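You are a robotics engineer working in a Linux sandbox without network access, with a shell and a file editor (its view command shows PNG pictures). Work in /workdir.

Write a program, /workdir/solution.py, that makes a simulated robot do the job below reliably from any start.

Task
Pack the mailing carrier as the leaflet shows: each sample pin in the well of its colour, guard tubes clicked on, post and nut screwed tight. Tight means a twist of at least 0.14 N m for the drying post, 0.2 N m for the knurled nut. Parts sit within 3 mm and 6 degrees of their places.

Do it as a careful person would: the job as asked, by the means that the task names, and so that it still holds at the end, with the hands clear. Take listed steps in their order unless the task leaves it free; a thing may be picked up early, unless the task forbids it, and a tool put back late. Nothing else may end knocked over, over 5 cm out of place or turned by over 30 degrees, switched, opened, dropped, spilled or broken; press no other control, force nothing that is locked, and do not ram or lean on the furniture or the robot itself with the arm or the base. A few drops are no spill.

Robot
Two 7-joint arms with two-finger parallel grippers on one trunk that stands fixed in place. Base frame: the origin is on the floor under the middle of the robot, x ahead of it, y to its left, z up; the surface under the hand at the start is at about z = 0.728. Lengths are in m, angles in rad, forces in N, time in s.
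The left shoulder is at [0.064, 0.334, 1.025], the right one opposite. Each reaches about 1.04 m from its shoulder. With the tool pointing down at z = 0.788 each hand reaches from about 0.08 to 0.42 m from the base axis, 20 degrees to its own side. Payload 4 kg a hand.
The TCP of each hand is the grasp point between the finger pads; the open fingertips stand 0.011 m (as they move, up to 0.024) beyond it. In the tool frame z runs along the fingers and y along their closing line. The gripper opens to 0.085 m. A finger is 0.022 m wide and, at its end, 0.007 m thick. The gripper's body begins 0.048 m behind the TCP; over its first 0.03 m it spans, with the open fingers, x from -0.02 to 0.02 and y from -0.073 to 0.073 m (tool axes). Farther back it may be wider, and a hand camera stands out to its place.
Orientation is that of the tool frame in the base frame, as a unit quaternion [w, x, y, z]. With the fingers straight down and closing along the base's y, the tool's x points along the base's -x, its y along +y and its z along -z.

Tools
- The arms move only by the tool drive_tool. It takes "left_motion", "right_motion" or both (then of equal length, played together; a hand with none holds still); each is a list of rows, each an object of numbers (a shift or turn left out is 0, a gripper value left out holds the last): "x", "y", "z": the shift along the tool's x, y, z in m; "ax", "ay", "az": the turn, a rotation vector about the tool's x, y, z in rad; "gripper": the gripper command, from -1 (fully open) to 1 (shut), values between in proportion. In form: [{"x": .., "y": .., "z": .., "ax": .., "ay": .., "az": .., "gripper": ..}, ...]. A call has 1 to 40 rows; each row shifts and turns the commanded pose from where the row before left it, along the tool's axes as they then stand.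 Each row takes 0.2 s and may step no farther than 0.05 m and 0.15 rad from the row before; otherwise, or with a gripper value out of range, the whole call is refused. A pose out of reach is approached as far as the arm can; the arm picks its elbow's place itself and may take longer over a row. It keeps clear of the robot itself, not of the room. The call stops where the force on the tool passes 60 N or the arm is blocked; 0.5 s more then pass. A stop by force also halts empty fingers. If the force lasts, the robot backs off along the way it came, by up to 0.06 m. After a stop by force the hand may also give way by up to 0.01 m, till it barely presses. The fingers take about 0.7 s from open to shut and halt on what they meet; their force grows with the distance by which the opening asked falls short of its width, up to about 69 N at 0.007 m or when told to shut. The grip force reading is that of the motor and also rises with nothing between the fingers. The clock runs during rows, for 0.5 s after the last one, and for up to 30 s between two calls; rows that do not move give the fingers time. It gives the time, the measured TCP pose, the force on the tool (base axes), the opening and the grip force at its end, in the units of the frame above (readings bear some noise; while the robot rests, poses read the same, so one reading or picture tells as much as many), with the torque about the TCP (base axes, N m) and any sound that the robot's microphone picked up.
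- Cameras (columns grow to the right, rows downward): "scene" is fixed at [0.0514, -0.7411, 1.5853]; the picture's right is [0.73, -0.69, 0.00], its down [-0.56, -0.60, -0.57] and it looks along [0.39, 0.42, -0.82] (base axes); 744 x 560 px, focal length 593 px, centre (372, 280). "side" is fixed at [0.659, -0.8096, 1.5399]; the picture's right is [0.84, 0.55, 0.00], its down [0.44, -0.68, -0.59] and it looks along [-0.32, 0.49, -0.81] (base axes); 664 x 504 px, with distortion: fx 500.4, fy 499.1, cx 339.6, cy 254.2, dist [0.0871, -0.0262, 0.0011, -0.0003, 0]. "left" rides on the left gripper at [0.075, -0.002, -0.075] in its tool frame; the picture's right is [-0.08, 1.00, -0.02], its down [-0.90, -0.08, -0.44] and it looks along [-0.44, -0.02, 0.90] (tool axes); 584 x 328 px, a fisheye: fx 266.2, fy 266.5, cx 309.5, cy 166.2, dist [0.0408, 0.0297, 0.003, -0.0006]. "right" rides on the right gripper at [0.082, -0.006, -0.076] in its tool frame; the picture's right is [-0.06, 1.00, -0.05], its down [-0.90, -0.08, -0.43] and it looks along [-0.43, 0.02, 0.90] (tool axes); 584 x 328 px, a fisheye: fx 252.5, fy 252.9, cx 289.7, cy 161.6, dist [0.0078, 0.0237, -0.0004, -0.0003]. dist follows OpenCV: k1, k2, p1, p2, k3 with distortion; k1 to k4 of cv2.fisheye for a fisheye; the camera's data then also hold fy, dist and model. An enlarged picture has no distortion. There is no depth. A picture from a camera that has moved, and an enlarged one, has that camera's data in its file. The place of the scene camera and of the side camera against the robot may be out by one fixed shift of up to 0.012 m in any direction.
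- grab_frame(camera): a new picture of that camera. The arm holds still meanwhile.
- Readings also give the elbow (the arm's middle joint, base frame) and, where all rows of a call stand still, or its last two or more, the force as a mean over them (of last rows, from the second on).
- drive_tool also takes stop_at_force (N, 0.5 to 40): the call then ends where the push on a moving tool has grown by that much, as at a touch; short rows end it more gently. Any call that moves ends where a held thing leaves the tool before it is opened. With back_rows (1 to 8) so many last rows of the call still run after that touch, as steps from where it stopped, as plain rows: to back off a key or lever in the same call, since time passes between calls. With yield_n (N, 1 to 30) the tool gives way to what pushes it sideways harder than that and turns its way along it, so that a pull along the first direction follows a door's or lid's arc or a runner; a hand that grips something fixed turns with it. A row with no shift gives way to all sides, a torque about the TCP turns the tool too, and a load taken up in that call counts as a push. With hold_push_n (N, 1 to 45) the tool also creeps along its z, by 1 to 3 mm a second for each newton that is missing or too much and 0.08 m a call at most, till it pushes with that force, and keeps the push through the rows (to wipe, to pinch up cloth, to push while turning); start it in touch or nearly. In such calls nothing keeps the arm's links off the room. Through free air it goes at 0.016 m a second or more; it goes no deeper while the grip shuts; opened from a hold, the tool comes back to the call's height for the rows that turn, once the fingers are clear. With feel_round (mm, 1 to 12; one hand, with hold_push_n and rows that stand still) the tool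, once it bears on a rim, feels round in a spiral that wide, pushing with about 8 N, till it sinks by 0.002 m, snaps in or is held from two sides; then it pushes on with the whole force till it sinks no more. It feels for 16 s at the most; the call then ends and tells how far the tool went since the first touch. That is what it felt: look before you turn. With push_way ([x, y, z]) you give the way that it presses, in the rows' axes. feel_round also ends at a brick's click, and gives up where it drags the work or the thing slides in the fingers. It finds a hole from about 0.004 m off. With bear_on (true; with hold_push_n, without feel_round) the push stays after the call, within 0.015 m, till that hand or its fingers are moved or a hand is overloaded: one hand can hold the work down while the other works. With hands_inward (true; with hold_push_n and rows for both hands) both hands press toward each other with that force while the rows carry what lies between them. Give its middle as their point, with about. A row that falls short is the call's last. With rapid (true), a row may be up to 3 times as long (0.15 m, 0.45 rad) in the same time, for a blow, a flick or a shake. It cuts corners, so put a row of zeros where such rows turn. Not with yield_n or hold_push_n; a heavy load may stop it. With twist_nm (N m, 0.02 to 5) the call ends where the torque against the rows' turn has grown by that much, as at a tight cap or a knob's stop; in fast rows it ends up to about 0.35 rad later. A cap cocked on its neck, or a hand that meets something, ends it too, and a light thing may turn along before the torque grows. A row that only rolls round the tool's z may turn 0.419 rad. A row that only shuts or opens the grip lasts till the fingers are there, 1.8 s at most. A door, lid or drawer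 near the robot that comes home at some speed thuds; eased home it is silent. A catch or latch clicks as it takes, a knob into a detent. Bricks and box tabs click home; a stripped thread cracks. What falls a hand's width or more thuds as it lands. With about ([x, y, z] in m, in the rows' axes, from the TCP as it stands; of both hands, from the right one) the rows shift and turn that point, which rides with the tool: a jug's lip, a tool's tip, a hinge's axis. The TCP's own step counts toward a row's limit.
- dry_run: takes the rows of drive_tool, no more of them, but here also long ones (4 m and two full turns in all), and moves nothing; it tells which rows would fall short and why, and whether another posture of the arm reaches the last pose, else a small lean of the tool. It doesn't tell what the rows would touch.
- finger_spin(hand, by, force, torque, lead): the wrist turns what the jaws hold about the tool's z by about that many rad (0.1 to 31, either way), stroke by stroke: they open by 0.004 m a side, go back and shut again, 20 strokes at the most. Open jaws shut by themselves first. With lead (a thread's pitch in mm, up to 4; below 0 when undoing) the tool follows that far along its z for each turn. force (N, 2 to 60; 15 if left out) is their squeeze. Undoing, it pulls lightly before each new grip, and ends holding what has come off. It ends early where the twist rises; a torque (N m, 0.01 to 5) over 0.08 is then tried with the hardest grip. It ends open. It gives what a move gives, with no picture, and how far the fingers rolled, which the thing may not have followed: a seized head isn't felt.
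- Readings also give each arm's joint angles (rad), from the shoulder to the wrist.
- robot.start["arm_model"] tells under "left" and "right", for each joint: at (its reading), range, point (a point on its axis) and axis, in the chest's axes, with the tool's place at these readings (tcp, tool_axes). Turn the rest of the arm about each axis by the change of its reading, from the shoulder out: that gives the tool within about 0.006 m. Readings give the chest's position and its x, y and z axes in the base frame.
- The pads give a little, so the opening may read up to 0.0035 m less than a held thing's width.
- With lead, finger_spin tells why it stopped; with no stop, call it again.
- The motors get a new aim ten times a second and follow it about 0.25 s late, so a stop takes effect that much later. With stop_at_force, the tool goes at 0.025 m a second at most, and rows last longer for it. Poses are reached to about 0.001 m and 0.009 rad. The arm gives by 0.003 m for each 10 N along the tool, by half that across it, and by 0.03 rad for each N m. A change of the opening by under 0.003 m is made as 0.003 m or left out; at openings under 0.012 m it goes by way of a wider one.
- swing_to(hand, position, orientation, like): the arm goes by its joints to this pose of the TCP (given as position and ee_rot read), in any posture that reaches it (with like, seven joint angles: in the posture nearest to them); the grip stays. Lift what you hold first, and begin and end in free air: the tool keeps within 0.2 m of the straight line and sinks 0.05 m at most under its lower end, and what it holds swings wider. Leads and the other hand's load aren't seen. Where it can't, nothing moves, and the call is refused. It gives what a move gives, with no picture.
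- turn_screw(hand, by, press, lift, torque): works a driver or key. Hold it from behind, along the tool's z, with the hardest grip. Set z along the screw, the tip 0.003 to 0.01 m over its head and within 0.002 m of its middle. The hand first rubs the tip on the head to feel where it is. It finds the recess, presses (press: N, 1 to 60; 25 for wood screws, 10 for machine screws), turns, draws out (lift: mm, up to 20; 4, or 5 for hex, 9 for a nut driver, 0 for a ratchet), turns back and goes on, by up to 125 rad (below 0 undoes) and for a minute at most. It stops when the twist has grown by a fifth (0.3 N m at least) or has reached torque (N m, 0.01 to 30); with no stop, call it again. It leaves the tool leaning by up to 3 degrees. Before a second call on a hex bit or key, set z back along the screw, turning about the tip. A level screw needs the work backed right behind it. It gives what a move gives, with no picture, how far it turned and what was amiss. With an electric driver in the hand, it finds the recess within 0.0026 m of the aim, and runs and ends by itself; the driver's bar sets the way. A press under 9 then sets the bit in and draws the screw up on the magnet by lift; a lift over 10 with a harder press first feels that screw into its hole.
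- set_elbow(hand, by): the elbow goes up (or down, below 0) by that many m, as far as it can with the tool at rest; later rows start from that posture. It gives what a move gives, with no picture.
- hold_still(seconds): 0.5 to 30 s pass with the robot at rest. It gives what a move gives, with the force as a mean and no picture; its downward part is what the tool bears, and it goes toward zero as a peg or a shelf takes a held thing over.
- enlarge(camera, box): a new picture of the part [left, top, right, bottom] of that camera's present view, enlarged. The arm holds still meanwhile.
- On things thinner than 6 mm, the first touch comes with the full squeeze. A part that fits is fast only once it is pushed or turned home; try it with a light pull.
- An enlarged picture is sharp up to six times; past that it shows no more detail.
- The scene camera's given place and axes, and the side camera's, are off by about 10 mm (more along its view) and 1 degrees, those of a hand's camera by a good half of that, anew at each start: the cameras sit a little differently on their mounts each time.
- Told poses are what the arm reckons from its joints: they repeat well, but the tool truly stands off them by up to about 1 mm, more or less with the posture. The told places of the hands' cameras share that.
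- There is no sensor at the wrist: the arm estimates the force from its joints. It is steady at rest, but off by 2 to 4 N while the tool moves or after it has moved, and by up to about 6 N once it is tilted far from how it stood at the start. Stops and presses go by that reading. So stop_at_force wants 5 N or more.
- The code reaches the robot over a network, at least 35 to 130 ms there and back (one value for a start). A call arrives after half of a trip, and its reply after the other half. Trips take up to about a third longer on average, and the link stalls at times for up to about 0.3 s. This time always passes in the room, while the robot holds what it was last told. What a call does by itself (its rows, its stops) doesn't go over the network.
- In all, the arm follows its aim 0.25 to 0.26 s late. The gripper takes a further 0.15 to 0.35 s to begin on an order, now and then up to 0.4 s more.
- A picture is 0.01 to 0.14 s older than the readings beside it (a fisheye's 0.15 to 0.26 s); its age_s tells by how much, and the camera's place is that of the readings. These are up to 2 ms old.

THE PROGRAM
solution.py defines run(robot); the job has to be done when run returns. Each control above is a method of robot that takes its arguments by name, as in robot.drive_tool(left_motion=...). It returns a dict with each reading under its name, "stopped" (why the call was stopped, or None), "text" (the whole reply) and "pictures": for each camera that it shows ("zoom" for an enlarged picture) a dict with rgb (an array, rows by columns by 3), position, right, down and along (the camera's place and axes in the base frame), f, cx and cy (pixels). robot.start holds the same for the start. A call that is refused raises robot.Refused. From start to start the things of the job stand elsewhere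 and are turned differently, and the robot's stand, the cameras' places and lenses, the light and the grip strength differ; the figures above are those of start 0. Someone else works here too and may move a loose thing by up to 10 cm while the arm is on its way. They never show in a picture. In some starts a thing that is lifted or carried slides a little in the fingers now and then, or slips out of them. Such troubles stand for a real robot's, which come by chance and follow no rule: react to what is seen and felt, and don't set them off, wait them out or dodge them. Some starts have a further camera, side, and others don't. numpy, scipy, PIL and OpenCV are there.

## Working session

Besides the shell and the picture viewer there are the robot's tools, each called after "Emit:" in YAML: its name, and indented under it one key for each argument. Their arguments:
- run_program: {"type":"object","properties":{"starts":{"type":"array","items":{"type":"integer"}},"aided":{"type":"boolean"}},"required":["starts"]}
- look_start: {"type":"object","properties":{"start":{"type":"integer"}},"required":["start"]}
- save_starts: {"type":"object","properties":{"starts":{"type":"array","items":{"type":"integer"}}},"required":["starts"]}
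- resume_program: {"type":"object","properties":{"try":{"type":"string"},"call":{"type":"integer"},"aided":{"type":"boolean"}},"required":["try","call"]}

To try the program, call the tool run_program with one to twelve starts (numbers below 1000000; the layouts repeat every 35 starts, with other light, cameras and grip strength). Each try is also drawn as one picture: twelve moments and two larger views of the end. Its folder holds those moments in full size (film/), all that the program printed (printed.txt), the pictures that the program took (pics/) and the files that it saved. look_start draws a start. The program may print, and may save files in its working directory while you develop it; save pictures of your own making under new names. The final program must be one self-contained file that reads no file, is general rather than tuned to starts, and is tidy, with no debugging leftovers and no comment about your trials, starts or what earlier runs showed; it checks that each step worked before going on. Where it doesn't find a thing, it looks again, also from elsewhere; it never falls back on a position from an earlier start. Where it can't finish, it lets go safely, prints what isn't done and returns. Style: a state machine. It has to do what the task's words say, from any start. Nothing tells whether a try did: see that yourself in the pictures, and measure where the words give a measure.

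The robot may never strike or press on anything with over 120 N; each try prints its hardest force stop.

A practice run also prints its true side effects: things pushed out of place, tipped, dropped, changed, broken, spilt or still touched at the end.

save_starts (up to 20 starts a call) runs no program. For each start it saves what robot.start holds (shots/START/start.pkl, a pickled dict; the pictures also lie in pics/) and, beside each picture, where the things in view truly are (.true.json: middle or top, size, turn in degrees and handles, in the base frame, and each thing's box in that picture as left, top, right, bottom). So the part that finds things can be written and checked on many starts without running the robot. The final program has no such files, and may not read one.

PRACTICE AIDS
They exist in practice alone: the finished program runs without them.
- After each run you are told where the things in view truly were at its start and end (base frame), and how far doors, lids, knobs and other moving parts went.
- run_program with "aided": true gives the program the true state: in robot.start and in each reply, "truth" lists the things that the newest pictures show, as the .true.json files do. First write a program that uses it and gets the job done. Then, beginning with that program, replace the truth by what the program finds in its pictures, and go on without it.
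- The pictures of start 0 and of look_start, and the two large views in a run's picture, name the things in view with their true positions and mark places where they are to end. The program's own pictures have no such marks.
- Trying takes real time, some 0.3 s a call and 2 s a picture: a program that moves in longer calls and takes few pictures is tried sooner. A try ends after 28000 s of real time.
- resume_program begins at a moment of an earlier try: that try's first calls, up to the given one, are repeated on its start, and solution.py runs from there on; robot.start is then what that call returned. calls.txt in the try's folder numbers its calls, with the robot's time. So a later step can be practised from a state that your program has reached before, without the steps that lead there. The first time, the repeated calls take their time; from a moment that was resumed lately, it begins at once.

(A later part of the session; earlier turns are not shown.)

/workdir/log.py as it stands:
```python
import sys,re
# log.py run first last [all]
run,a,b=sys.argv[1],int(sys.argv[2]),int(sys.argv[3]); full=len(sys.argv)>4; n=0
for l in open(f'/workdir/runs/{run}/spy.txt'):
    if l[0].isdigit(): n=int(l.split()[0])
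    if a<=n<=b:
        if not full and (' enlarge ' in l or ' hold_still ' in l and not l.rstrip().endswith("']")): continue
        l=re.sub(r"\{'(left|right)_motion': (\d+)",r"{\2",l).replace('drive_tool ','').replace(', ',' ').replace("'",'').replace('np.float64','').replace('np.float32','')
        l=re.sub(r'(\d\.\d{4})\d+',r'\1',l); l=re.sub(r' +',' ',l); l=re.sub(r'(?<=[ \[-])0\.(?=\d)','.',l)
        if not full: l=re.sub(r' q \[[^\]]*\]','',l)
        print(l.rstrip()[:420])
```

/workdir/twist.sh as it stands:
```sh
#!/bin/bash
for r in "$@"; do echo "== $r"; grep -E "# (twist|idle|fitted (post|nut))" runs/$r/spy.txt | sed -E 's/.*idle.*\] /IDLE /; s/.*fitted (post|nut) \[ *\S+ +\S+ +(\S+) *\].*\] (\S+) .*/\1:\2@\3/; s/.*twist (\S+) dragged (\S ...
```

Emit:
run_program:
  starts: [70,71,72,73,74,75,76,77,78,79,80,81]

```text
start 70: the program ran to its end; ended at 2503 s after 1328 calls; force stops 0; side effects: none; picture: runs/021_start70/film.png
truly, at the start (base frame, m): carrier base middle [0.508, -0.239, 0.744], turned 107.0 degrees; red sample pin middle [0.277, -0.045, 0.75], turned -95.0 degrees; yellow sample pin middle [0.29, -0.21, 0.75], turned 69.0 degrees; green sample pin middle [0.35, -0.288, 0.75], turned 89.0 degrees; blue sample pin middle [0.311, 0.006, 0.75], turned 91.0 degrees; orange sample pin middle [0.303, -0.282, 0.75], turned -94.0 degrees; purple sample pin middle [0.406, 0.02, 0.75], turned -94.0 degrees; carrier cover middle [0.574, -0.406, 0.775], turned -75.0 degrees; sealing washer middle [0.274, -0.461, 0.732], turned 46.0 degrees; guard tube middle [0.316, -0.524, 0.739], turned 103.0 degrees; guard tube middle [0.544, -0.571, 0.739], turned -30.0 degrees; guard tube middle [0.489, -0.579, 0.739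], turned -50.0 degrees; guard tube middle [0.36, -0.197, 0.739], turned 161.0 degrees; guard tube middle [0.299, -0.413, 0.739], turned 99.0 degrees; guard tube middle [0.375, -0.454, 0.749], turned 158.0 degrees; drying post middle [0.504, -0.069, 0.798], turned -54.0 degrees
truly, at the end (base frame, m): carrier base middle [0.51, -0.239, 0.744], turned 102.0 degrees; red sample pin middle [0.553, -0.253, 0.771], turned -40.0 degrees; yellow sample pin middle [0.544, -0.209, 0.771], turned -17.0 degrees; green sample pin middle [0.501, -0.195, 0.771], turned 102.0 degrees; blue sample pin middle [0.467, -0.225, 0.771], turned 65.0 degrees; orange sample pin middle [0.477, -0.269, 0.771], turned -19.0 degrees; purple sample pin middle [0.52, -0.283, 0.771], turned 123.0 degrees; carrier cover middle [0.511, -0.239, 0.79], turned -55.0 degrees; sealing washer middle [0.511, -0.239, 0.841], turned 45.0 degrees; guard tube middle [0.544, -0.209, 0.785], turned -178.0 degrees; guard tube middle [0.477, -0.269, 0.785], turned -75.0 degrees; guard tube middle [0.501, -0.195, 0.785], turned 99.0 degrees; guard tube middle [0.553, -0.253, 0.785], turned 147.0 degrees; guard tube middle [0.467, -0.225, 0.785], turned 126.0 degrees; guard tube middle [0.52, -0.283, 0.785], turned 160.0 degrees; drying post middle [0.51, -0.239, 0.803], turned -36.0 degrees
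take: [390] the tube has shifted
the carrier is packed
sim 2502.7 calls 1328 real 4328 {'drive_tool': 2079, 'hold_still': 316, 'enlarge': 427, 'set_elbow': 22} cpu 687

start 71: the program ran to its end; ended at 2010 s after 1341 calls; force stops 0; side effects: none; picture: runs/021_start71/film.png
truly, at the start (base frame, m): carrier base middle [0.604, -0.101, 0.756], turned -65.0 degrees; red sample pin middle [0.338, -0.096, 0.762], turned -59.0 degrees; yellow sample pin middle [0.67, 0.009, 0.762], turned -48.0 degrees; green sample pin middle [0.325, 0.021, 0.762], turned -89.0 degrees; blue sample pin middle [0.464, -0.158, 0.762], turned -134.0 degrees; orange sample pin middle [0.433, -0.195, 0.762], turned -78.0 degrees; purple sample pin middle [0.586, 0.176, 0.762], turned 83.0 degrees; carrier cover middle [0.847, -0.259, 0.788], turned 47.0 degrees; sealing washer middle [0.713, -0.036, 0.743], turned -152.0 degrees; guard tube middle [0.493, -0.287, 0.751], turned 72.0 degrees; guard tube middle [0.565, -0.22, 0.751], turned 4.0 degrees; guard tube middle [0.766, -0.17, 0.751], turned 25.0 degrees; guard tube middle [0.756, -0.36, 0.76], turned -116.0 degrees; guard tube middle [0.602, -0.301, 0.76], turned 116.0 degrees; guard tube middle [0.615, -0.405, 0.751], turned 110.0 degrees; drying post middle [0.506, 0.079, 0.812], turned 92.0 degrees
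truly, at the end (base frame, m): carrier base middle [0.47, -0.157, 0.772], turned -30.0 degrees; red sample pin middle [0.433, -0.178, 0.806], turned -124.0 degrees; yellow sample pin middle [0.474, -0.202, 0.804], turned -13.0 degrees; green sample pin middle [0.514, -0.178, 0.798], turned -153.0 degrees; blue sample pin middle [0.514, -0.131, 0.793], turned -98.0 degrees; orange sample pin middle [0.473, -0.108, 0.796], turned -102.0 degrees; purple sample pin middle [0.433, -0.131, 0.802], turned 119.0 degrees; carrier cover middle [0.847, -0.259, 0.788], turned 47.0 degrees; sealing washer middle [0.713, -0.036, 0.743], turned -152.0 degrees; guard tube middle [0.434, -0.13, 0.817], turned 146.0 degrees; guard tube middle [0.515, -0.13, 0.808], turned -161.0 degrees; guard tube middle [0.475, -0.107, 0.81], turned -18.0 degrees; guard tube middle [0.435, -0.177, 0.821], turned 119.0 degrees; guard tube middle [0.516, -0.177, 0.812], turned 73.0 degrees; guard tube middle [0.475, -0.2, 0.819], turned 165.0 degrees; drying post middle [0.477, -0.152, 0.834], turned -68.0 degrees
tighten: [1021] the post does not get tight
align: [1030] the carrier is not where it was
approach: [1339] the post is not where it was
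not done: post, cover, washer, nut
sim 2009.6 calls 1341 real 3494 {'drive_tool': 1550, 'hold_still': 346, 'enlarge': 503, 'set_elbow': 22} cpu 516

start 72: the program ran to its end; ended at 2032 s after 1224 calls; force stops 0; side effects: none; picture: runs/021_start72/film.png
truly, at the start (base frame, m): carrier base middle [0.657, -0.017, 0.752], turned 35.0 degrees; red sample pin middle [0.787, 0.003, 0.758], turned -139.0 degrees; yellow sample pin middle [0.538, -0.064, 0.758], turned -103.0 degrees; green sample pin middle [0.573, 0.258, 0.758], turned 47.0 degrees; blue sample pin middle [0.355, -0.042, 0.758], turned -59.0 degrees; orange sample pin middle [0.343, 0.037, 0.758], turned -130.0 degrees; purple sample pin middle [0.49, -0.209, 0.758], turned 69.0 degrees; carrier cover middle [0.781, -0.12, 0.782], turned -137.0 degrees; sealing washer middle [0.692, 0.133, 0.74], turned 38.0 degrees; guard tube middle [0.59, -0.218, 0.747], turned 100.0 degrees; guard tube middle [0.474, -0.138, 0.747], turned 27.0 degrees; guard tube middle [0.533, -0.268, 0.747], turned 32.0 degrees; guard tube middle [0.67, -0.168, 0.747], turned -48.0 degrees; guard tube middle [0.46, -0.047, 0.747], turned 81.0 degrees; guard tube middle [0.671, -0.223, 0.757], turned -2.0 degrees; drying post middle [0.561, 0.126, 0.804], turned 130.0 degrees
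truly, at the end (base frame, m): carrier base middle [0.661, -0.012, 0.752], turned 7.0 degrees; red sample pin middle [0.644, -0.053, 0.779], turned -144.0 degrees; yellow sample pin middle [0.688, -0.048, 0.779], turned -170.0 degrees; green sample pin middle [0.705, -0.007, 0.779], turned -20.0 degrees; blue sample pin middle [0.678, 0.028, 0.779], turned -7.0 degrees; orange sample pin middle [0.634, 0.023, 0.779], turned 61.0 degrees; purple sample pin middle [0.617, -0.018, 0.779], turned 61.0 degrees; carrier cover middle [0.661, -0.013, 0.797], turned -129.0 degrees; sealing washer middle [0.662, -0.012, 0.847], turned -32.0 degrees; guard tube middle [0.688, -0.048, 0.793], turned 114.0 degrees; guard tube middle [0.705, -0.007, 0.793], turned 119.0 degrees; guard tube middle [0.678, 0.028, 0.793], turned -176.0 degrees; guard tube middle [0.634, 0.023, 0.793], turned 145.0 degrees; guard tube middle [0.644, -0.053, 0.793], turned 24.0 degrees; guard tube middle [0.617, -0.018, 0.793], turned 147.0 degrees; drying post middle [0.661, -0.012, 0.809], turned -106.0 degrees
take: [333] the tube has shifted
carry: [751] stopped in row 4 (right hand): the held thing left the tool; the commanded pose is now the measured one
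carry: [1015] stopped in row 4 (right hand): the held thing left the tool; the commanded pose is now the measured one
the carrier is packed
sim 2031.7 calls 1224 real 3626 {'drive_tool': 1901, 'hold_still': 330, 'enlarge': 387, 'set_elbow': 13} cpu 409

start 73: the program ran to its end; ended at 1754 s after 1000 calls; force stops 0; side effects: none; picture: runs/021_start73/film.png
truly, at the start (base frame, m): carrier base middle [0.595, 0.075, 0.74], turned -52.0 degrees; red sample pin middle [0.608, 0.242, 0.746], turned -144.0 degrees; yellow sample pin middle [0.393, 0.247, 0.746], turned -71.0 degrees; green sample pin middle [0.313, 0.078, 0.746], turned 130.0 degrees; blue sample pin middle [0.413, -0.013, 0.746], turned 123.0 degrees; orange sample pin middle [0.483, -0.096, 0.746], turned 54.0 degrees; purple sample pin middle [0.634, 0.187, 0.746], turned -37.0 degrees; carrier cover middle [0.765, -0.039, 0.772], turned -60.0 degrees; sealing washer middle [0.508, -0.056, 0.727], turned 143.0 degrees; guard tube middle [0.859, -0.109, 0.734], turned 87.0 degrees; guard tube middle [0.504, -0.02, 0.734], turned -82.0 degrees; guard tube middle [0.701, -0.173, 0.739], turned 32.0 degrees; guard tube middle [0.748, 0.071, 0.734], turned 1.0 degrees; guard tube middle [0.468, 0.034, 0.734], turned -26.0 degrees; guard tube middle [0.564, -0.111, 0.744], turned -174.0 degrees; drying post middle [0.519, 0.218, 0.796], turned 0.0 degrees
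truly, at the end (base frame, m): carrier base middle [0.599, 0.073, 0.74], turned -81.0 degrees; red sample pin middle [0.555, 0.09, 0.768], turned 87.0 degrees; yellow sample pin middle [0.565, 0.045, 0.77], turned -103.0 degrees; green sample pin middle [0.607, 0.026, 0.768], turned 121.0 degrees; blue sample pin middle [0.644, 0.056, 0.768], turned 156.0 degrees; orange sample pin middle [0.637, 0.103, 0.768], turned -43.0 degrees; purple sample pin middle [0.592, 0.121, 0.768], turned -26.0 degrees; carrier cover middle [0.59, 0.043, 0.815], turned -76.0 degrees; sealing washer middle [0.508, -0.056, 0.727], turned 143.0 degrees; guard tube middle [0.555, 0.09, 0.783], turned -27.0 degrees; guard tube middle [0.644, 0.056, 0.783], turned -149.0 degrees; guard tube middle [0.567, 0.047, 0.785], turned -76.0 degrees; guard tube middle [0.592, 0.121, 0.783], turned -128.0 degrees; guard tube middle [0.607, 0.026, 0.783], turned 84.0 degrees; guard tube middle [0.637, 0.103, 0.783], turned 52.0 degrees; drying post middle [0.599, 0.073, 0.801], turned 147.0 degrees
tighten: [907] the carrier is not where it was
align: [979] the cover has left the fingers
choose: [998] there is no cover that can be taken
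choose: [998] there is no cover that can be taken
choose: [998] there is no cover that can be taken
choose: [998] there is no cover that can be taken
choose: [998] there is no cover that can be taken
choose: [998] there is no cover that can be taken
choose: [998] there is no cover that can be taken
choose: [998] there is no cover that can be taken
choose: [998] there is no cover that can be taken
choose: [998] there is no cover that can be taken
choose: [998] there is no cover that can be taken
choose: [998] there is no cover that can be taken
choose: [998] there is no cover that can be taken
not done: cover, washer, nut
sim 1754.3 calls 1000 real 3023 {'drive_tool': 1234, 'set_elbow': 21, 'hold_still': 225, 'enlarge': 322} cpu 493

start 74: the program ran to its end; ended at 2785 s after 1689 calls; force stops 0; side effects: none; picture: runs/021_start74/film.png
truly, at the start (base frame, m): carrier base middle [0.563, -0.004, 0.75], turned -53.0 degrees; red sample pin middle [0.459, 0.224, 0.756], turned 89.0 degrees; yellow sample pin middle [0.528, -0.15, 0.756], turned 145.0 degrees; green sample pin middle [0.685, 0.076, 0.756], turned -18.0 degrees; blue sample pin middle [0.298, 0.001, 0.756], turned -92.0 degrees; orange sample pin middle [0.47, -0.098, 0.756], turned 46.0 degrees; purple sample pin middle [0.588, 0.199, 0.756], turned -159.0 degrees; carrier cover middle [0.836, -0.184, 0.781], turned -169.0 degrees; sealing washer middle [0.372, -0.016, 0.738], turned -38.0 degrees; guard tube middle [0.754, -0.04, 0.745], turned -151.0 degrees; guard tube middle [0.65, -0.187, 0.756], turned 48.0 degrees; guard tube middle [0.752, -0.292, 0.756], turned 174.0 degrees; guard tube middle [0.396, -0.142, 0.745], turned -162.0 degrees; guard tube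 middle [0.559, -0.199, 0.745], turned 20.0 degrees; guard tube middle [0.624, -0.369, 0.745], turned -68.0 degrees; drying post middle [0.531, 0.143, 0.804], turned -120.0 degrees
truly, at the end (base frame, m): carrier base middle [0.609, 0.062, 0.75], turned -120.0 degrees; red sample pin middle [0.586, 0.101, 0.777], turned -169.0 degrees; yellow sample pin middle [0.564, 0.062, 0.777], turned 118.0 degrees; green sample pin middle [0.586, 0.022, 0.777], turned -104.0 degrees; blue sample pin middle [0.631, 0.022, 0.777], turned -179.0 degrees; orange sample pin middle [0.654, 0.061, 0.777], turned 4.0 degrees; purple sample pin middle [0.632, 0.101, 0.777], turned 134.0 degrees; carrier cover middle [0.61, 0.062, 0.796], turned 145.0 degrees; sealing washer middle [0.609, 0.061, 0.847], turned -124.0 degrees; guard tube middle [0.631, 0.022, 0.792], turned -138.0 degrees; guard tube middle [0.586, 0.101, 0.792], turned -101.0 degrees; guard tube middle [0.654, 0.061, 0.792], turned 167.0 degrees; guard tube middle [0.586, 0.022, 0.792], turned 16.0 degrees; guard tube middle [0.632, 0.101, 0.792], turned -127.0 degrees; guard tube middle [0.564, 0.062, 0.792], turned 166.0 degrees; drying post middle [0.609, 0.062, 0.809], turned 29.0 degrees
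carry: [412] stopped in row 5 (left hand): the held thing left the tool; the commanded pose is now the measured one
tighten: [1538] the nut does not get tight
the carrier is packed
sim 2785.1 calls 1689 real 5512 {'drive_tool': 3068, 'hold_still': 619, 'enlarge': 658, 'set_elbow': 23} cpu 575

start 75: the program ran to its end; ended at 2278 s after 1353 calls; force stops 13, the hardest at 99 N; side effects: none; picture: runs/021_start75/film.png
truly, at the start (base frame, m): carrier base middle [0.623, -0.06, 0.737], turned 153.0 degrees; red sample pin middle [0.323, 0.037, 0.743], turned -90.0 degrees; yellow sample pin middle [0.49, -0.096, 0.743], turned 110.0 degrees; green sample pin middle [0.457, 0.164, 0.743], turned -15.0 degrees; blue sample pin middle [0.392, 0.065, 0.743], turned 8.0 degrees; orange sample pin middle [0.528, -0.151, 0.743], turned 173.0 degrees; purple sample pin middle [0.358, -0.112, 0.743], turned 68.0 degrees; carrier cover middle [0.785, -0.201, 0.767], turned 46.0 degrees; sealing washer middle [0.524, -0.195, 0.725], turned -157.0 degrees; guard tube middle [0.642, -0.325, 0.742], turned -59.0 degrees; guard tube middle [0.506, -0.235, 0.732], turned 150.0 degrees; guard tube middle [0.713, -0.421, 0.732], turned -80.0 degrees; guard tube middle [0.562, -0.311, 0.732], turned -75.0 degrees; guard tube middle [0.726, -0.345, 0.742], turned 37.0 degrees; guard tube middle [0.611, -0.417, 0.732], turned -48.0 degrees; drying post middle [0.501, 0.039, 0.79], turned -106.0 degrees
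truly, at the end (base frame, m): carrier base middle [0.579, -0.12, 0.737], turned 170.0 degrees; red sample pin middle [0.608, -0.086, 0.764], turned 127.0 degrees; yellow sample pin middle [0.564, -0.078, 0.764], turned -151.0 degrees; green sample pin middle [0.535, -0.112, 0.764], turned -20.0 degrees; blue sample pin middle [0.55, -0.154, 0.764], turned -144.0 degrees; orange sample pin middle [0.594, -0.162, 0.764], turned 128.0 degrees; purple sample pin middle [0.623, -0.128, 0.764], turned 65.0 degrees; carrier cover middle [0.578, -0.119, 0.782], turned 111.0 degrees; sealing washer middle [0.579, -0.119, 0.833], turned -12.0 degrees; guard tube middle [0.608, -0.086, 0.778], turned -104.0 degrees; guard tube middle [0.623, -0.128, 0.778], turned 118.0 degrees; guard tube middle [0.55, -0.154, 0.778], turned 89.0 degrees; guard tube middle [0.535, -0.112, 0.778], turned -47.0 degrees; guard tube middle [0.594, -0.162, 0.778], turned -159.0 degrees; guard tube middle [0.564, -0.078, 0.778], turned 111.0 degrees; drying post middle [0.579, -0.12, 0.795], turned -9.0 degrees
N (the readings are from after the stop); the commanded pose is now the measured one
carry: [1311] stopped in row 6 (right hand): the force on the tool passed its limit at 80 N (the readings are from after the stop); the commanded pose is now the measured one
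carry: [1314] stopped in row 7 (right hand): the force on the tool passed its limit at 83 N (the readings are from after the stop); the commanded pose is now the measured one
carry: [1317] stopped in row 7 (right hand): the force on the tool passed its limit at 77 N (the readings are from after the stop); the commanded pose is now the measured one
carry: [1320] stopped in row 7 (right hand): the force on the tool passed its limit at 77 N (the readings are from after the stop); the commanded pose is now the measured one
carry: [1323] stopped in row 7 (right hand): the force on the tool passed its limit at 89 N (the readings are from after the stop); the commanded pose is now the measured one
carry: [1326] stopped in row 7 (right hand): the force on the tool passed its limit at 99 N (the readings are from after the stop); the commanded pose is now the measured one
carry: [1329] stopped in row 7 (right hand): the force on the tool passed its limit at 73 N (the readings are from after the stop); the commanded pose is now the measured one
carry: [1332] stopped in row 7 (right hand): the force on the tool passed its limit at 72 N (the readings are from after the stop); the commanded pose is now the measured one
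carry: [1335] stopped in row 8 (right hand): the force on the tool passed its limit at 91 N (the readings are from after the stop); the commanded pose is now the measured one
carry: [1338] stopped in row 7 (right hand): the force on the tool passed its limit at 91 N (the readings are from after the stop); the commanded pose is now the measured one
carry: [1341] stopped in row 7 (right hand): the force on the tool passed its limit at 72 N (the readings are from after the stop); the commanded pose is now the measured one
carry: [1344] stopped in row 5 (right hand): the force on the tool passed its limit at 60 N (the readings are from after the stop); the commanded pose is now the measured one
carry: [1346] a pose is out of the arm's reach
carry: [1347] a pose is out of the arm's reach
carry: [1348] a pose is out of the arm's reach
carry: [1349] a pose is out of the arm's reach
not done: nut
sim 2278.1 calls 1353 real 4410 {'drive_tool': 2504, 'hold_still': 356, 'enlarge': 417, 'set_elbow': 14} cpu 489

start 76: the program ran to its end; ended at 1975 s after 1278 calls; force stops 0; side effects: none; picture: runs/021_start76/film.png
truly, at the start (base frame, m): carrier base middle [0.664, 0.049, 0.754], turned -30.0 degrees; red sample pin middle [0.551, -0.084, 0.76], turned 104.0 degrees; yellow sample pin middle [0.434, 0.002, 0.76], turned 24.0 degrees; green sample pin middle [0.538, 0.011, 0.76], turned -98.0 degrees; blue sample pin middle [0.755, 0.16, 0.76], turned -178.0 degrees; orange sample pin middle [0.564, 0.325, 0.76], turned 20.0 degrees; purple sample pin middle [0.687, 0.201, 0.76], turned 14.0 degrees; carrier cover middle [0.904, -0.094, 0.785], turned 0.0 degrees; sealing washer middle [0.366, 0.143, 0.742], turned -8.0 degrees; guard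 tube middle [0.489, -0.016, 0.749], turned -58.0 degrees; guard tube middle [0.722, -0.29, 0.749], turned -169.0 degrees; guard tube middle [0.602, -0.046, 0.749], turned 179.0 degrees; guard tube middle [0.632, -0.206, 0.749], turned 66.0 degrees; guard tube middle [0.856, 0.044, 0.749], turned 60.0 degrees; guard tube middle [0.747, -0.343, 0.749], turned 47.0 degrees; drying post middle [0.536, 0.237, 0.808], turned 25.0 degrees
truly, at the end (base frame, m): carrier base middle [0.67, 0.05, 0.754], turned -33.0 degrees; red sample pin middle [0.629, 0.029, 0.781], turned 20.0 degrees; yellow sample pin middle [0.667, 0.004, 0.781], turned 1.0 degrees; green sample pin middle [0.708, 0.025, 0.781], turned -122.0 degrees; blue sample pin middle [0.71, 0.07, 0.781], turned 118.0 degrees; orange sample pin middle [0.672, 0.095, 0.781], turned 77.0 degrees; purple sample pin middle [0.632, 0.075, 0.781], turned -1.0 degrees; carrier cover middle [0.669, 0.049, 0.8], turned 18.0 degrees; sealing washer middle [0.67, 0.049, 0.852], turned 49.0 degrees; guard tube middle [0.71, 0.07, 0.796], turned -142.0 degrees; guard tube middle [0.672, 0.095, 0.796], turned -72.0 degrees; guard tube middle [0.708, 0.025, 0.796], turned 175.0 degrees; guard tube middle [0.667, 0.004, 0.796], turned -79.0 degrees; guard tube middle [0.632, 0.075, 0.796], turned -62.0 degrees; guard tube middle [0.629, 0.029, 0.796], turned -112.0 degrees; drying post middle [0.67, 0.05, 0.813], turned 169.0 degrees
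the carrier is packed
sim 1974.9 calls 1278 real 3542 {'drive_tool': 1892, 'hold_still': 336, 'enlarge': 424, 'set_elbow': 9} cpu 368

start 77: the program ran to its end; ended at 2296 s after 1348 calls; force stops 0; side effects: none; picture: runs/021_start77/film.png
truly, at the start (base frame, m): carrier base middle [0.615, 0.014, 0.741], turned -26.0 degrees; red sample pin middle [0.738, 0.034, 0.747], turned 9.0 degrees; yellow sample pin middle [0.37, -0.021, 0.747], turned -6.0 degrees; green sample pin middle [0.513, -0.074, 0.747], turned 55.0 degrees; blue sample pin middle [0.33, 0.121, 0.747], turned 16.0 degrees; orange sample pin middle [0.43, 0.216, 0.747], turned 167.0 degrees; purple sample pin middle [0.546, -0.232, 0.747], turned 76.0 degrees; carrier cover middle [0.788, -0.101, 0.771], turned -27.0 degrees; sealing washer middle [0.277, 0.074, 0.728], turned -42.0 degrees; guard tube middle [0.498, -0.007, 0.735], turned -6.0 degrees; guard tube middle [0.626, -0.136, 0.746], turned 91.0 degrees; guard tube middle [0.509, -0.181, 0.735], turned 87.0 degrees; guard tube middle [0.652, -0.364, 0.735], turned -111.0 degrees; guard tube middle [0.578, -0.112, 0.735], turned -133.0 degrees; guard tube middle [0.443, -0.142, 0.735], turned 135.0 degrees; drying post middle [0.573, 0.185, 0.793], turned 63.0 degrees
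truly, at the end (base frame, m): carrier base middle [0.625, 0.012, 0.741], turned -55.0 degrees; red sample pin middle [0.58, 0.008, 0.767], turned -20.0 degrees; yellow sample pin middle [0.606, -0.028, 0.767], turned 5.0 degrees; green sample pin middle [0.65, -0.024, 0.767], turned 66.0 degrees; blue sample pin middle [0.669, 0.016, 0.767], turned -74.0 degrees; orange sample pin middle [0.643, 0.053, 0.767], turned -142.0 degrees; purple sample pin middle [0.599, 0.049, 0.767], turned 87.0 degrees; carrier cover middle [0.625, 0.013, 0.785], turned -25.0 degrees; sealing washer middle [0.625, 0.013, 0.836], turned -40.0 degrees; guard tube middle [0.65, -0.024, 0.781], turned -175.0 degrees; guard tube middle [0.669, 0.016, 0.781], turned -79.0 degrees; guard tube middle [0.606, -0.028, 0.781], turned 158.0 degrees; guard tube middle [0.58, 0.008, 0.781], turned -178.0 degrees; guard tube middle [0.599, 0.049, 0.781], turned -93.0 degrees; guard tube middle [0.643, 0.053, 0.781], turned 166.0 degrees; drying post middle [0.625, 0.012, 0.798], turned 137.0 degrees
the carrier is packed
sim 2296.2 calls 1348 real 4380 {'drive_tool': 2008, 'hold_still': 361, 'enlarge': 547, 'set_elbow': 27} cpu 681

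start 78: the program ran to its end; ended at 2430 s after 1488 calls; force stops 0; side effects: none; picture: runs/021_start78/film.png
truly, at the start (base frame, m): carrier base middle [0.66, -0.087, 0.754], turned -42.0 degrees; red sample pin middle [0.745, -0.171, 0.76], turned 41.0 degrees; yellow sample pin middle [0.43, -0.217, 0.76], turned -86.0 degrees; green sample pin middle [0.628, 0.022, 0.76], turned 28.0 degrees; blue sample pin middle [0.709, -0.203, 0.76], turned -93.0 degrees; orange sample pin middle [0.548, -0.182, 0.76], turned -121.0 degrees; purple sample pin middle [0.56, -0.39, 0.76], turned 32.0 degrees; carrier cover middle [0.797, -0.295, 0.785], turned 140.0 degrees; sealing washer middle [0.598, -0.186, 0.742], turned -92.0 degrees; guard tube middle [0.786, -0.138, 0.749], turned 26.0 degrees; guard tube middle [0.601, -0.456, 0.749], turned 75.0 degrees; guard tube middle [0.589, -0.222, 0.749], turned -130.0 degrees; guard tube middle [0.493, -0.163, 0.749], turned -128.0 degrees; guard tube middle [0.671, -0.501, 0.749], turned -29.0 degrees; guard tube middle [0.696, -0.262, 0.749], turned -11.0 degrees; drying post middle [0.5, -0.011, 0.808], turned -16.0 degrees
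truly, at the end (base frame, m): carrier base middle [0.677, -0.063, 0.754], turned -79.0 degrees; red sample pin middle [0.634, -0.049, 0.781], turned -57.0 degrees; yellow sample pin middle [0.642, -0.093, 0.781], turned -143.0 degrees; green sample pin middle [0.686, -0.108, 0.781], turned -70.0 degrees; blue sample pin middle [0.72, -0.078, 0.781], turned 8.0 degrees; orange sample pin middle [0.711, -0.033, 0.781], turned -158.0 degrees; purple sample pin middle [0.668, -0.018, 0.781], turned 15.0 degrees; carrier cover middle [0.677, -0.063, 0.8], turned 128.0 degrees; sealing washer middle [0.676, -0.064, 0.851], turned -1.0 degrees; guard tube middle [0.634, -0.049, 0.795], turned -104.0 degrees; guard tube middle [0.711, -0.033, 0.795], turned 38.0 degrees; guard tube middle [0.72, -0.078, 0.795], turned -108.0 degrees; guard tube middle [0.686, -0.108, 0.795], turned -165.0 degrees; guard tube middle [0.642, -0.093, 0.795], turned 88.0 degrees; guard tube middle [0.668, -0.018, 0.795], turned -56.0 degrees; drying post middle [0.677, -0.063, 0.813], turned -134.0 degrees
take: [508] the tube has shifted
tighten: [1420] the nut does not get tight
the carrier is packed
sim 2430.3 calls 1488 real 5073 {'drive_tool': 2888, 'set_elbow': 22, 'hold_still': 490, 'enlarge': 436} cpu 564

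start 79: the program ran to its end; ended at 3911 s after 2376 calls; force stops 0; side effects: none; picture: runs/021_start79/film.png
truly, at the start (base frame, m): carrier base middle [0.634, 0.207, 0.742], turned 58.0 degrees; red sample pin middle [0.38, 0.098, 0.749], turned -19.0 degrees; yellow sample pin middle [0.751, 0.15, 0.749], turned 114.0 degrees; green sample pin middle [0.315, 0.16, 0.749], turned 90.0 degrees; blue sample pin middle [0.346, 0.318, 0.749], turned 60.0 degrees; orange sample pin middle [0.57, 0.398, 0.749], turned 140.0 degrees; purple sample pin middle [0.535, 0.137, 0.749], turned 154.0 degrees; carrier cover middle [0.804, 0.017, 0.775], turned 39.0 degrees; sealing washer middle [0.422, 0.065, 0.729], turned 67.0 degrees; guard tube middle [0.52, 0.037, 0.737], turned 61.0 degrees; guard tube middle [0.506, 0.186, 0.737], turned -89.0 degrees; guard tube middle [0.593, -0.013, 0.746], turned 0.0 degrees; guard tube middle [0.691, 0.109, 0.737], turned 85.0 degrees; guard tube middle [0.758, -0.261, 0.737], turned -38.0 degrees; guard tube middle [0.616, -0.201, 0.737], turned 12.0 degrees; drying post middle [0.492, 0.313, 0.799], turned 80.0 degrees
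truly, at the end (base frame, m): carrier base middle [0.639, 0.207, 0.742], turned 52.0 degrees; red sample pin middle [0.657, 0.162, 0.771], turned 72.0 degrees; yellow sample pin middle [0.686, 0.2, 0.771], turned 128.0 degrees; green sample pin middle [0.668, 0.244, 0.771], turned 24.0 degrees; blue sample pin middle [0.621, 0.251, 0.771], turned -165.0 degrees; orange sample pin middle [0.592, 0.213, 0.771], turned 94.0 degrees; purple sample pin middle [0.609, 0.169, 0.771], turned 168.0 degrees; carrier cover middle [0.639, 0.207, 0.79], turned 52.0 degrees; sealing washer middle [0.639, 0.206, 0.844], turned 99.0 degrees; guard tube middle [0.686, 0.2, 0.786], turned -66.0 degrees; guard tube middle [0.609, 0.169, 0.786], turned -71.0 degrees; guard tube middle [0.668, 0.244, 0.786], turned 136.0 degrees; guard tube middle [0.621, 0.251, 0.786], turned -121.0 degrees; guard tube middle [0.592, 0.213, 0.786], turned -162.0 degrees; guard tube middle [0.657, 0.162, 0.786], turned -155.0 degrees; drying post middle [0.639, 0.207, 0.804], turned -72.0 degrees
tighten: [1515] the nut does not get tight
tighten: [1946] the nut does not get tight
the carrier is packed
sim 3911.0 calls 2376 real 8649 {'drive_tool': 5398, 'set_elbow': 22, 'hold_still': 934, 'enlarge': 835} cpu 846

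start 80: the program ran to its end; ended at 1733 s after 883 calls; force stops 0; side effects: none; picture: runs/021_start80/film.png
truly, at the start (base frame, m): carrier base middle [0.492, -0.029, 0.745], turned -65.0 degrees; red sample pin middle [0.452, 0.274, 0.751], turned 2.0 degrees; yellow sample pin middle [0.27, 0.183, 0.751], turned -29.0 degrees; green sample pin middle [0.345, 0.047, 0.751], turned -56.0 degrees; blue sample pin middle [0.474, 0.143, 0.757], turned 69.0 degrees; orange sample pin middle [0.521, 0.257, 0.751], turned 116.0 degrees; purple sample pin middle [0.591, 0.234, 0.751], turned 74.0 degrees; carrier cover middle [0.557, -0.271, 0.775], turned -6.0 degrees; sealing washer middle [0.249, 0.085, 0.733], turned 104.0 degrees; guard tube middle [0.296, -0.246, 0.751], turned 157.0 degrees; guard tube middle [0.266, -0.1, 0.74], turned -40.0 degrees; guard tube middle [0.403, -0.157, 0.751], turned -13.0 degrees; guard tube middle [0.288, 0.069, 0.74], turned -165.0 degrees; guard tube middle [0.34, -0.002, 0.74], turned 88.0 degrees; guard tube middle [0.229, -0.33, 0.74], turned -161.0 degrees; drying post middle [0.538, 0.152, 0.798], turned 174.0 degrees
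truly, at the end (base frame, m): carrier base middle [0.493, -0.03, 0.745], turned -65.0 degrees; red sample pin middle [0.449, -0.026, 0.772], turned -159.0 degrees; yellow sample pin middle [0.468, -0.067, 0.772], turned -170.0 degrees; green sample pin middle [0.512, -0.07, 0.772], turned -37.0 degrees; blue sample pin middle [0.538, -0.034, 0.772], turned -132.0 degrees; orange sample pin middle [0.519, 0.007, 0.772], turned 37.0 degrees; purple sample pin middle [0.475, 0.011, 0.772], turned 14.0 degrees; carrier cover middle [0.557, -0.271, 0.775], turned -6.0 degrees; sealing washer middle [0.249, 0.085, 0.733], turned 104.0 degrees; guard tube middle [0.295, -0.248, 0.751], turned -114.0 degrees; guard tube middle [0.475, 0.011, 0.786], turned -59.0 degrees; guard tube middle [0.519, 0.007, 0.786], turned 29.0 degrees; guard tube middle [0.512, -0.07, 0.786], turned -25.0 degrees; guard tube middle [0.538, -0.034, 0.786], turned 48.0 degrees; guard tube middle [0.468, -0.067, 0.786], turned 78.0 degrees; drying post middle [0.538, 0.152, 0.798], turned 174.0 degrees
approach: [739] the tube is not where it was
approach: [754] the tube is not where it was
approach: [769] the tube is not where it was
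choose: [773] there is no tube that can be taken
approach: [784] the tube is not where it was
take: [803] the tube is not between the fingers
choose: [809] there is no tube that can be taken
choose: [813] there is no tube that can be taken
choose: [829] there is no tube that can be taken
approach: [839] the tube is not where it was
approach: [850] the tube is not where it was
approach: [867] the tube is not where it was
choose: [872] there is no tube that can be taken
approach: [881] the tube is not where it was
not done: tube, post, cover, washer, nut
sim 1732.6 calls 883 real 2996 {'drive_tool': 1027, 'set_elbow': 48, 'hold_still': 173, 'enlarge': 271} cpu 696

start 81: the program ran to its end; ended at 1630 s after 1201 calls; force stops 0; side effects: none; picture: runs/021_start81/film.png
truly, at the start (base frame, m): carrier base middle [0.606, -0.018, 0.75], turned -41.0 degrees; red sample pin middle [0.432, -0.09, 0.756], turned 14.0 degrees; yellow sample pin middle [0.732, 0.048, 0.756], turned -126.0 degrees; green sample pin middle [0.414, 0.162, 0.756], turned -10.0 degrees; blue sample pin middle [0.487, -0.033, 0.756], turned -142.0 degrees; orange sample pin middle [0.682, 0.106, 0.756], turned -134.0 degrees; purple sample pin middle [0.381, -0.076, 0.756], turned -152.0 degrees; carrier cover middle [0.851, -0.172, 0.78], turned 47.0 degrees; sealing washer middle [0.571, -0.149, 0.738], turned -175.0 degrees; guard tube middle [0.699, -0.25, 0.755], turned -39.0 degrees; guard tube middle [0.482, -0.221, 0.745], turned 27.0 degrees; guard tube middle [0.52, -0.158, 0.745], turned 62.0 degrees; guard tube middle [0.481, -0.107, 0.745], turned -24.0 degrees; guard tube middle [0.581, -0.28, 0.744], turned -57.0 degrees; guard tube middle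 [0.609, -0.357, 0.745], turned -124.0 degrees; drying post middle [0.544, 0.17, 0.803], turned 42.0 degrees
truly, at the end (base frame, m): carrier base middle [0.481, -0.108, 0.75], turned -74.0 degrees; red sample pin middle [0.438, -0.097, 0.777], turned -18.0 degrees; yellow sample pin middle [0.45, -0.14, 0.777], turned -138.0 degrees; green sample pin middle [0.494, -0.151, 0.777], turned -123.0 degrees; blue sample pin middle [0.525, -0.119, 0.777], turned 165.0 degrees; orange sample pin middle [0.513, -0.075, 0.777], turned 175.0 degrees; purple sample pin middle [0.469, -0.065, 0.777], turned 176.0 degrees; carrier cover middle [0.851, -0.172, 0.78], turned 47.0 degrees; sealing washer middle [0.571, -0.149, 0.738], turned -175.0 degrees; guard tube middle [0.45, -0.14, 0.791], turned -116.0 degrees; guard tube middle [0.513, -0.075, 0.791], turned 116.0 degrees; guard tube middle [0.494, -0.151, 0.791], turned 149.0 degrees; guard tube middle [0.525, -0.119, 0.791], turned 24.0 degrees; guard tube middle [0.469, -0.065, 0.791], turned -111.0 degrees; guard tube middle [0.438, -0.097, 0.791], turned -73.0 degrees; drying post middle [0.481, -0.108, 0.808], turned 97.0 degrees
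tighten: [1000] the post does not get tight
align: [1009] the carrier is not where it was
not done: post, cover, washer, nut
sim 1630.3 calls 1201 real 2764 {'drive_tool': 1461, 'set_elbow': 14, 'hold_still': 322, 'enlarge': 317} cpu 248
```

```bash
cd /workdir
./twist.sh 021_start71 021_start81 021_start78 | cut -c1-1500; python log.py 021_start71 900 1030 | grep "tighten/press" | sed -n '20,26p' | cut -c1-330
```

```text
== 021_start71
5.2@55 4.53@55 3.95@55 3.21@55 2.61@55 1.99@55 1.43@55 0.91@55 0.69@55 IDLE 0.05 T-0.04 T-0.06 T0.04 T-0.16 T0.08 T0.01 T0.08 T0.08 T-0.1 T-0.15 T-0.13 T-0.14 T0.03 T0.18 T0.01 0.13@55 T-0.01 T-0.1 T0.02 T0.08 T-0.04(d3.06,p14) T-0.0(d1.16,p23) T-0.14(d0.94,p23) T0.04(d1.1,p23) T0.1(d1.16,p23) T0.09(d1.33,p23) T-0.03(d1.31,p23) T-0.07(d0.9,p23) T-0.18(d1.01,p23) T-0.26(d0.88,p23) T-0.05(d0.82,p23) T0.11(d0.89,p23) T-0.11(d0.93,p23) T0.03(d1.48,p23) T0.05(d1.27,p23) T-0.04(d1.6,p23) T-0.07(d0.77,p23) T-0.02(d0.88,p23) T-0.21(d1.36,p23) T-0.03(d0.69,p23) T-0.1(d1.31,p23) T-0.05(d0.97,p23) T-0.16(d2.64,p23) T-0.15(d1.19,p23) T-0.18(d1.42,p23) T-0.02(d0.89,p23) T0.05(d1.02,p23) T-0.07(d0.88,p23) T-0.1(d1.4,p23) T0.02(d1.49,p23) T-0.17(d2.38,p23) T0.03(d0.98,p23) T-0.01(d0.88,p23) T0.05(d0.95,p23) T-0.06(d1.29,p23) T-0.09(d1.39,p23) T0.02(d1.42,p23) T0.07(d2.54,p23) T-0.06(d2.16,p23) T0.02(d1.06,p23) T-0.03(d1.6,p23) 
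== 021_start81
5.35@18 4.7@18 4.1@18 3.4@18 2.89@18 2.19@18 1.48@18 1.02@18 0.6@18 0.67@18 IDLE 0.05 T0.04 T0.09 T0.1 T0.05 T-0.12 T0.02 T-0.0 T0.21 T0.12 T-0.13 T0.16 T-0.07 T0.03 T0.03(d2.06,p14) T0.09(d1.43,p14) T-0.11(d2.25,p14) T-0.07(d1.13,p14) T0.07(d1.55,p14) T-0.04(d3.09,p14) T0.1(d0.89,p23) T0.02(d1.36,p23) T0.14(d1.84,p23) T0.05(d0.93,p23) T0.02(d1.93,p23) T0.05(d0.92,p23) 0.12@-1 T0.12(d0.88,p23) T0.09(d1.02,p23) T-0.0(d0.98,p23) T0.03(d0.92,p23) T0.08(d0.96,p23) T0.09(d1.0,p23) T0.21(d0.82,p23) T0.11(d0.93,p23) T0.09(d1.62,p23) T0.09(d0.75,p23) T-0.05(d0.94,p23) T0.19(d0.98,p23) T-0.05(d0.99,p23) T-0.01(d1.5,p23) T0.09(d1.41,p23) T0.02(d1.98,p23) T0.12(d1.44,p23) T0.24(d2.99,p23) T0.11(d1.48,p23) T-0.03(d0.97,p23) T0.11(d0.96,p23) T0.11(d2.12,p23) T-0.07(d2.13,p23) T-0.02(d1.51,p23) T-0.11(d2.3,p23) T0.08(d1.09,p23) T0.13(d2.44,p23) T0.1(d2.17,p23) T0.06(d3.0,p23) T0.1(d1.11,p23) T-0.04(d2.45,p23) T0.1(d0.37,p23) T-0.05(d2.29,p23) T0.16(d1.03,p23) T0.07(d3.28,p23) 
== 021_start78
3.54@18 2.99@18 2.31@18 1.76@18 1.14@18 0.63@18 0.66@18 IDLE 0.22 T-0.0 T-0.01 T-0.0 T-0.06 T0.02 T0.03 T0.03 T0.04 T0.04 T0.05 T0.15 T0.14 T0.51(d5.21,p14) -0.04@12 n7.72@12 n7.08@12 n6.53@12 n5.79@12 n4.91@12 n4.56@12 n3.91@12 n3.35@12 n2.87@12 n1.75@12 n1.15@12 n0.95@12 n0.95@12 IDLE 0.27 T-0.05 T0.01 T0.05 T0.04 T0.11 T-0.13 T0.12 T-0.03 T0.11 T0.15 T0.17 T0.28 T0.41 T0.37 T0.26 n0.62@12 T0.2 T0.32(d0.69,p14) T0.41(d0.66,p14) T0.28 T0.37 n0.46@11 T0.29 T0.34(d0.6,p14) T0.4 T0.36 T0.3 T0.29 n0.3@10 T-0.06(d1.75,p14) T0.24(d2.25,p14) T0.42 T0.2 n0.18@6 T0.32(d1.84,p14) T0.42 T0.3 T0.14 n0.32@4 T0.25(d0.9,p14) T0.4(d1.75,p14) T0.08 n0.01@1 T0.23(d1.7,p14) T0.42 T0.25 n0.41@-0 T-0.07 T0.29(d1.11,p14) T0.34(d0.8,p14) n0.05@-2 T0.12 T0.24(d1.3,p14) T0.38 n-0.08@-4 T0.25 T0.25(d2.68,p14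) T0.27 n-0.01@-7 T0.1 T-0.03(d1.07,p14) n0.15@-8 T0.3 T0.5(d1.0,p14) T0.19 T0.27 n-0.05@-10 T-0.14 T0.17 T0.23(d2.08,p14) n-0.1@-12 T-0.14(d1.96,p14) T0.27(d1.64,p14) n0.06@-15 IDLE 0.24 T0.15 T0.25(d0.58,p14) T0.45 n-0.05@-16 T0.37(d1.03,p14) T0.42(d1.36,p14) T0.4 n0.1@-18 
959 1363.4 tighten/press r {14 hold_push_n: 23 push_way: [-.0316 -.0048 .9994] twist_nm: .6} p [.6144 -.0906 .8414] F [1.4 -1.2 2.7] M [.49 -.02 -.05] w .0252 81.8 [stopped in row 7 (right hand): the torque grew by the amount asked; the commanded pose is now the measured one]
962 1366.8 tighten/press r {14 hold_push_n: 23 push_way: [-.0317 -.0046 .9994] twist_nm: .6} p [.6149 -.0901 .8414] F [1.4 1.3 2.8] M [-.03 -.06 .0] w .0252 82.6 [stopped in row 7 (right hand): the torque grew by the amount asked; the commanded pose is now the measured one]
965 1370.4 tighten/press r {14 hold_push_n: 23 push_way: [-.0337 -.0047 .9994] twist_nm: .6} p [.6162 -.0892 .8414] F [2.5 1.0 3.1] M [.12 .21 -.11] w .0252 82.8 [stopped in row 7 (right hand): the torque grew by the amount asked; the commanded pose is now the measured one]
968 1373.9 tighten/press r {14 hold_push_n: 23 push_way: [-.0357 -.0045 .9993] twist_nm: .6} p [.6163 -.0888 .8414] F [1.2 1.6 .3] M [-.11 -.23 -.1] w .0252 82.5 [stopped in row 7 (right hand): the torque grew by the amount asked; the commanded pose is now the measured one]
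971 1377.5 tighten/press r {14 hold_push_n: 23 push_way: [-.0377 -.0044 .9992] twist_nm: .6} p [.6171 -.0879 .8413] F [.4 -.8 2.3] M [.44 -.27 -.13] w .0252 82.0 [stopped in row 7 (right hand): the torque grew by the amount asked; the commanded pose is now the measured one]
974 1381.0 tighten/press r {14 hold_push_n: 23 push_way: [-.0417 -.0045 .9991] twist_nm: .6} p [.6175 -.0876 .8413] F [2.5 .7 2.9] M [-.02 -.07 .03] w .0252 82.5 [stopped in row 7 (right hand): the torque grew by the amount asked; the commanded pose is now the measured one]
977 1384.4 tighten/press r {14 hold_push_n: 23 push_way: [-.0435 -.0062 .9990] twist_nm: .6} p [.6182 -.0872 .8414] F [.9 -.8 2.5] M [.31 .06 .1] w .0252 82.3 [stopped in row 7 (right hand): the torque grew by the amount asked; the commanded pose is now the measured one]
```

```bash
cd /workdir && wc -l src/*.py && ls runs | tail -20
```

```text
   146 src/10_head.py
   158 src/20_shapes.py
   157 src/30_vision.py
   159 src/40_search.py
    70 src/45_stereo.py
   236 src/50_arm.py
   180 src/60_cell.py
    42 src/70_calib.py
   225 src/75_survey.py
   314 src/80_plan.py
   498 src/90_machine.py
  2185 total
017_start19
017_start20
017_start21
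017_start22
017_start23
018_start20
019_start20
020_start13
021_start70
021_start71
021_start72
021_start73
021_start74
021_start75
021_start76
021_start77
021_start78
021_start79
021_start80
021_start81
```

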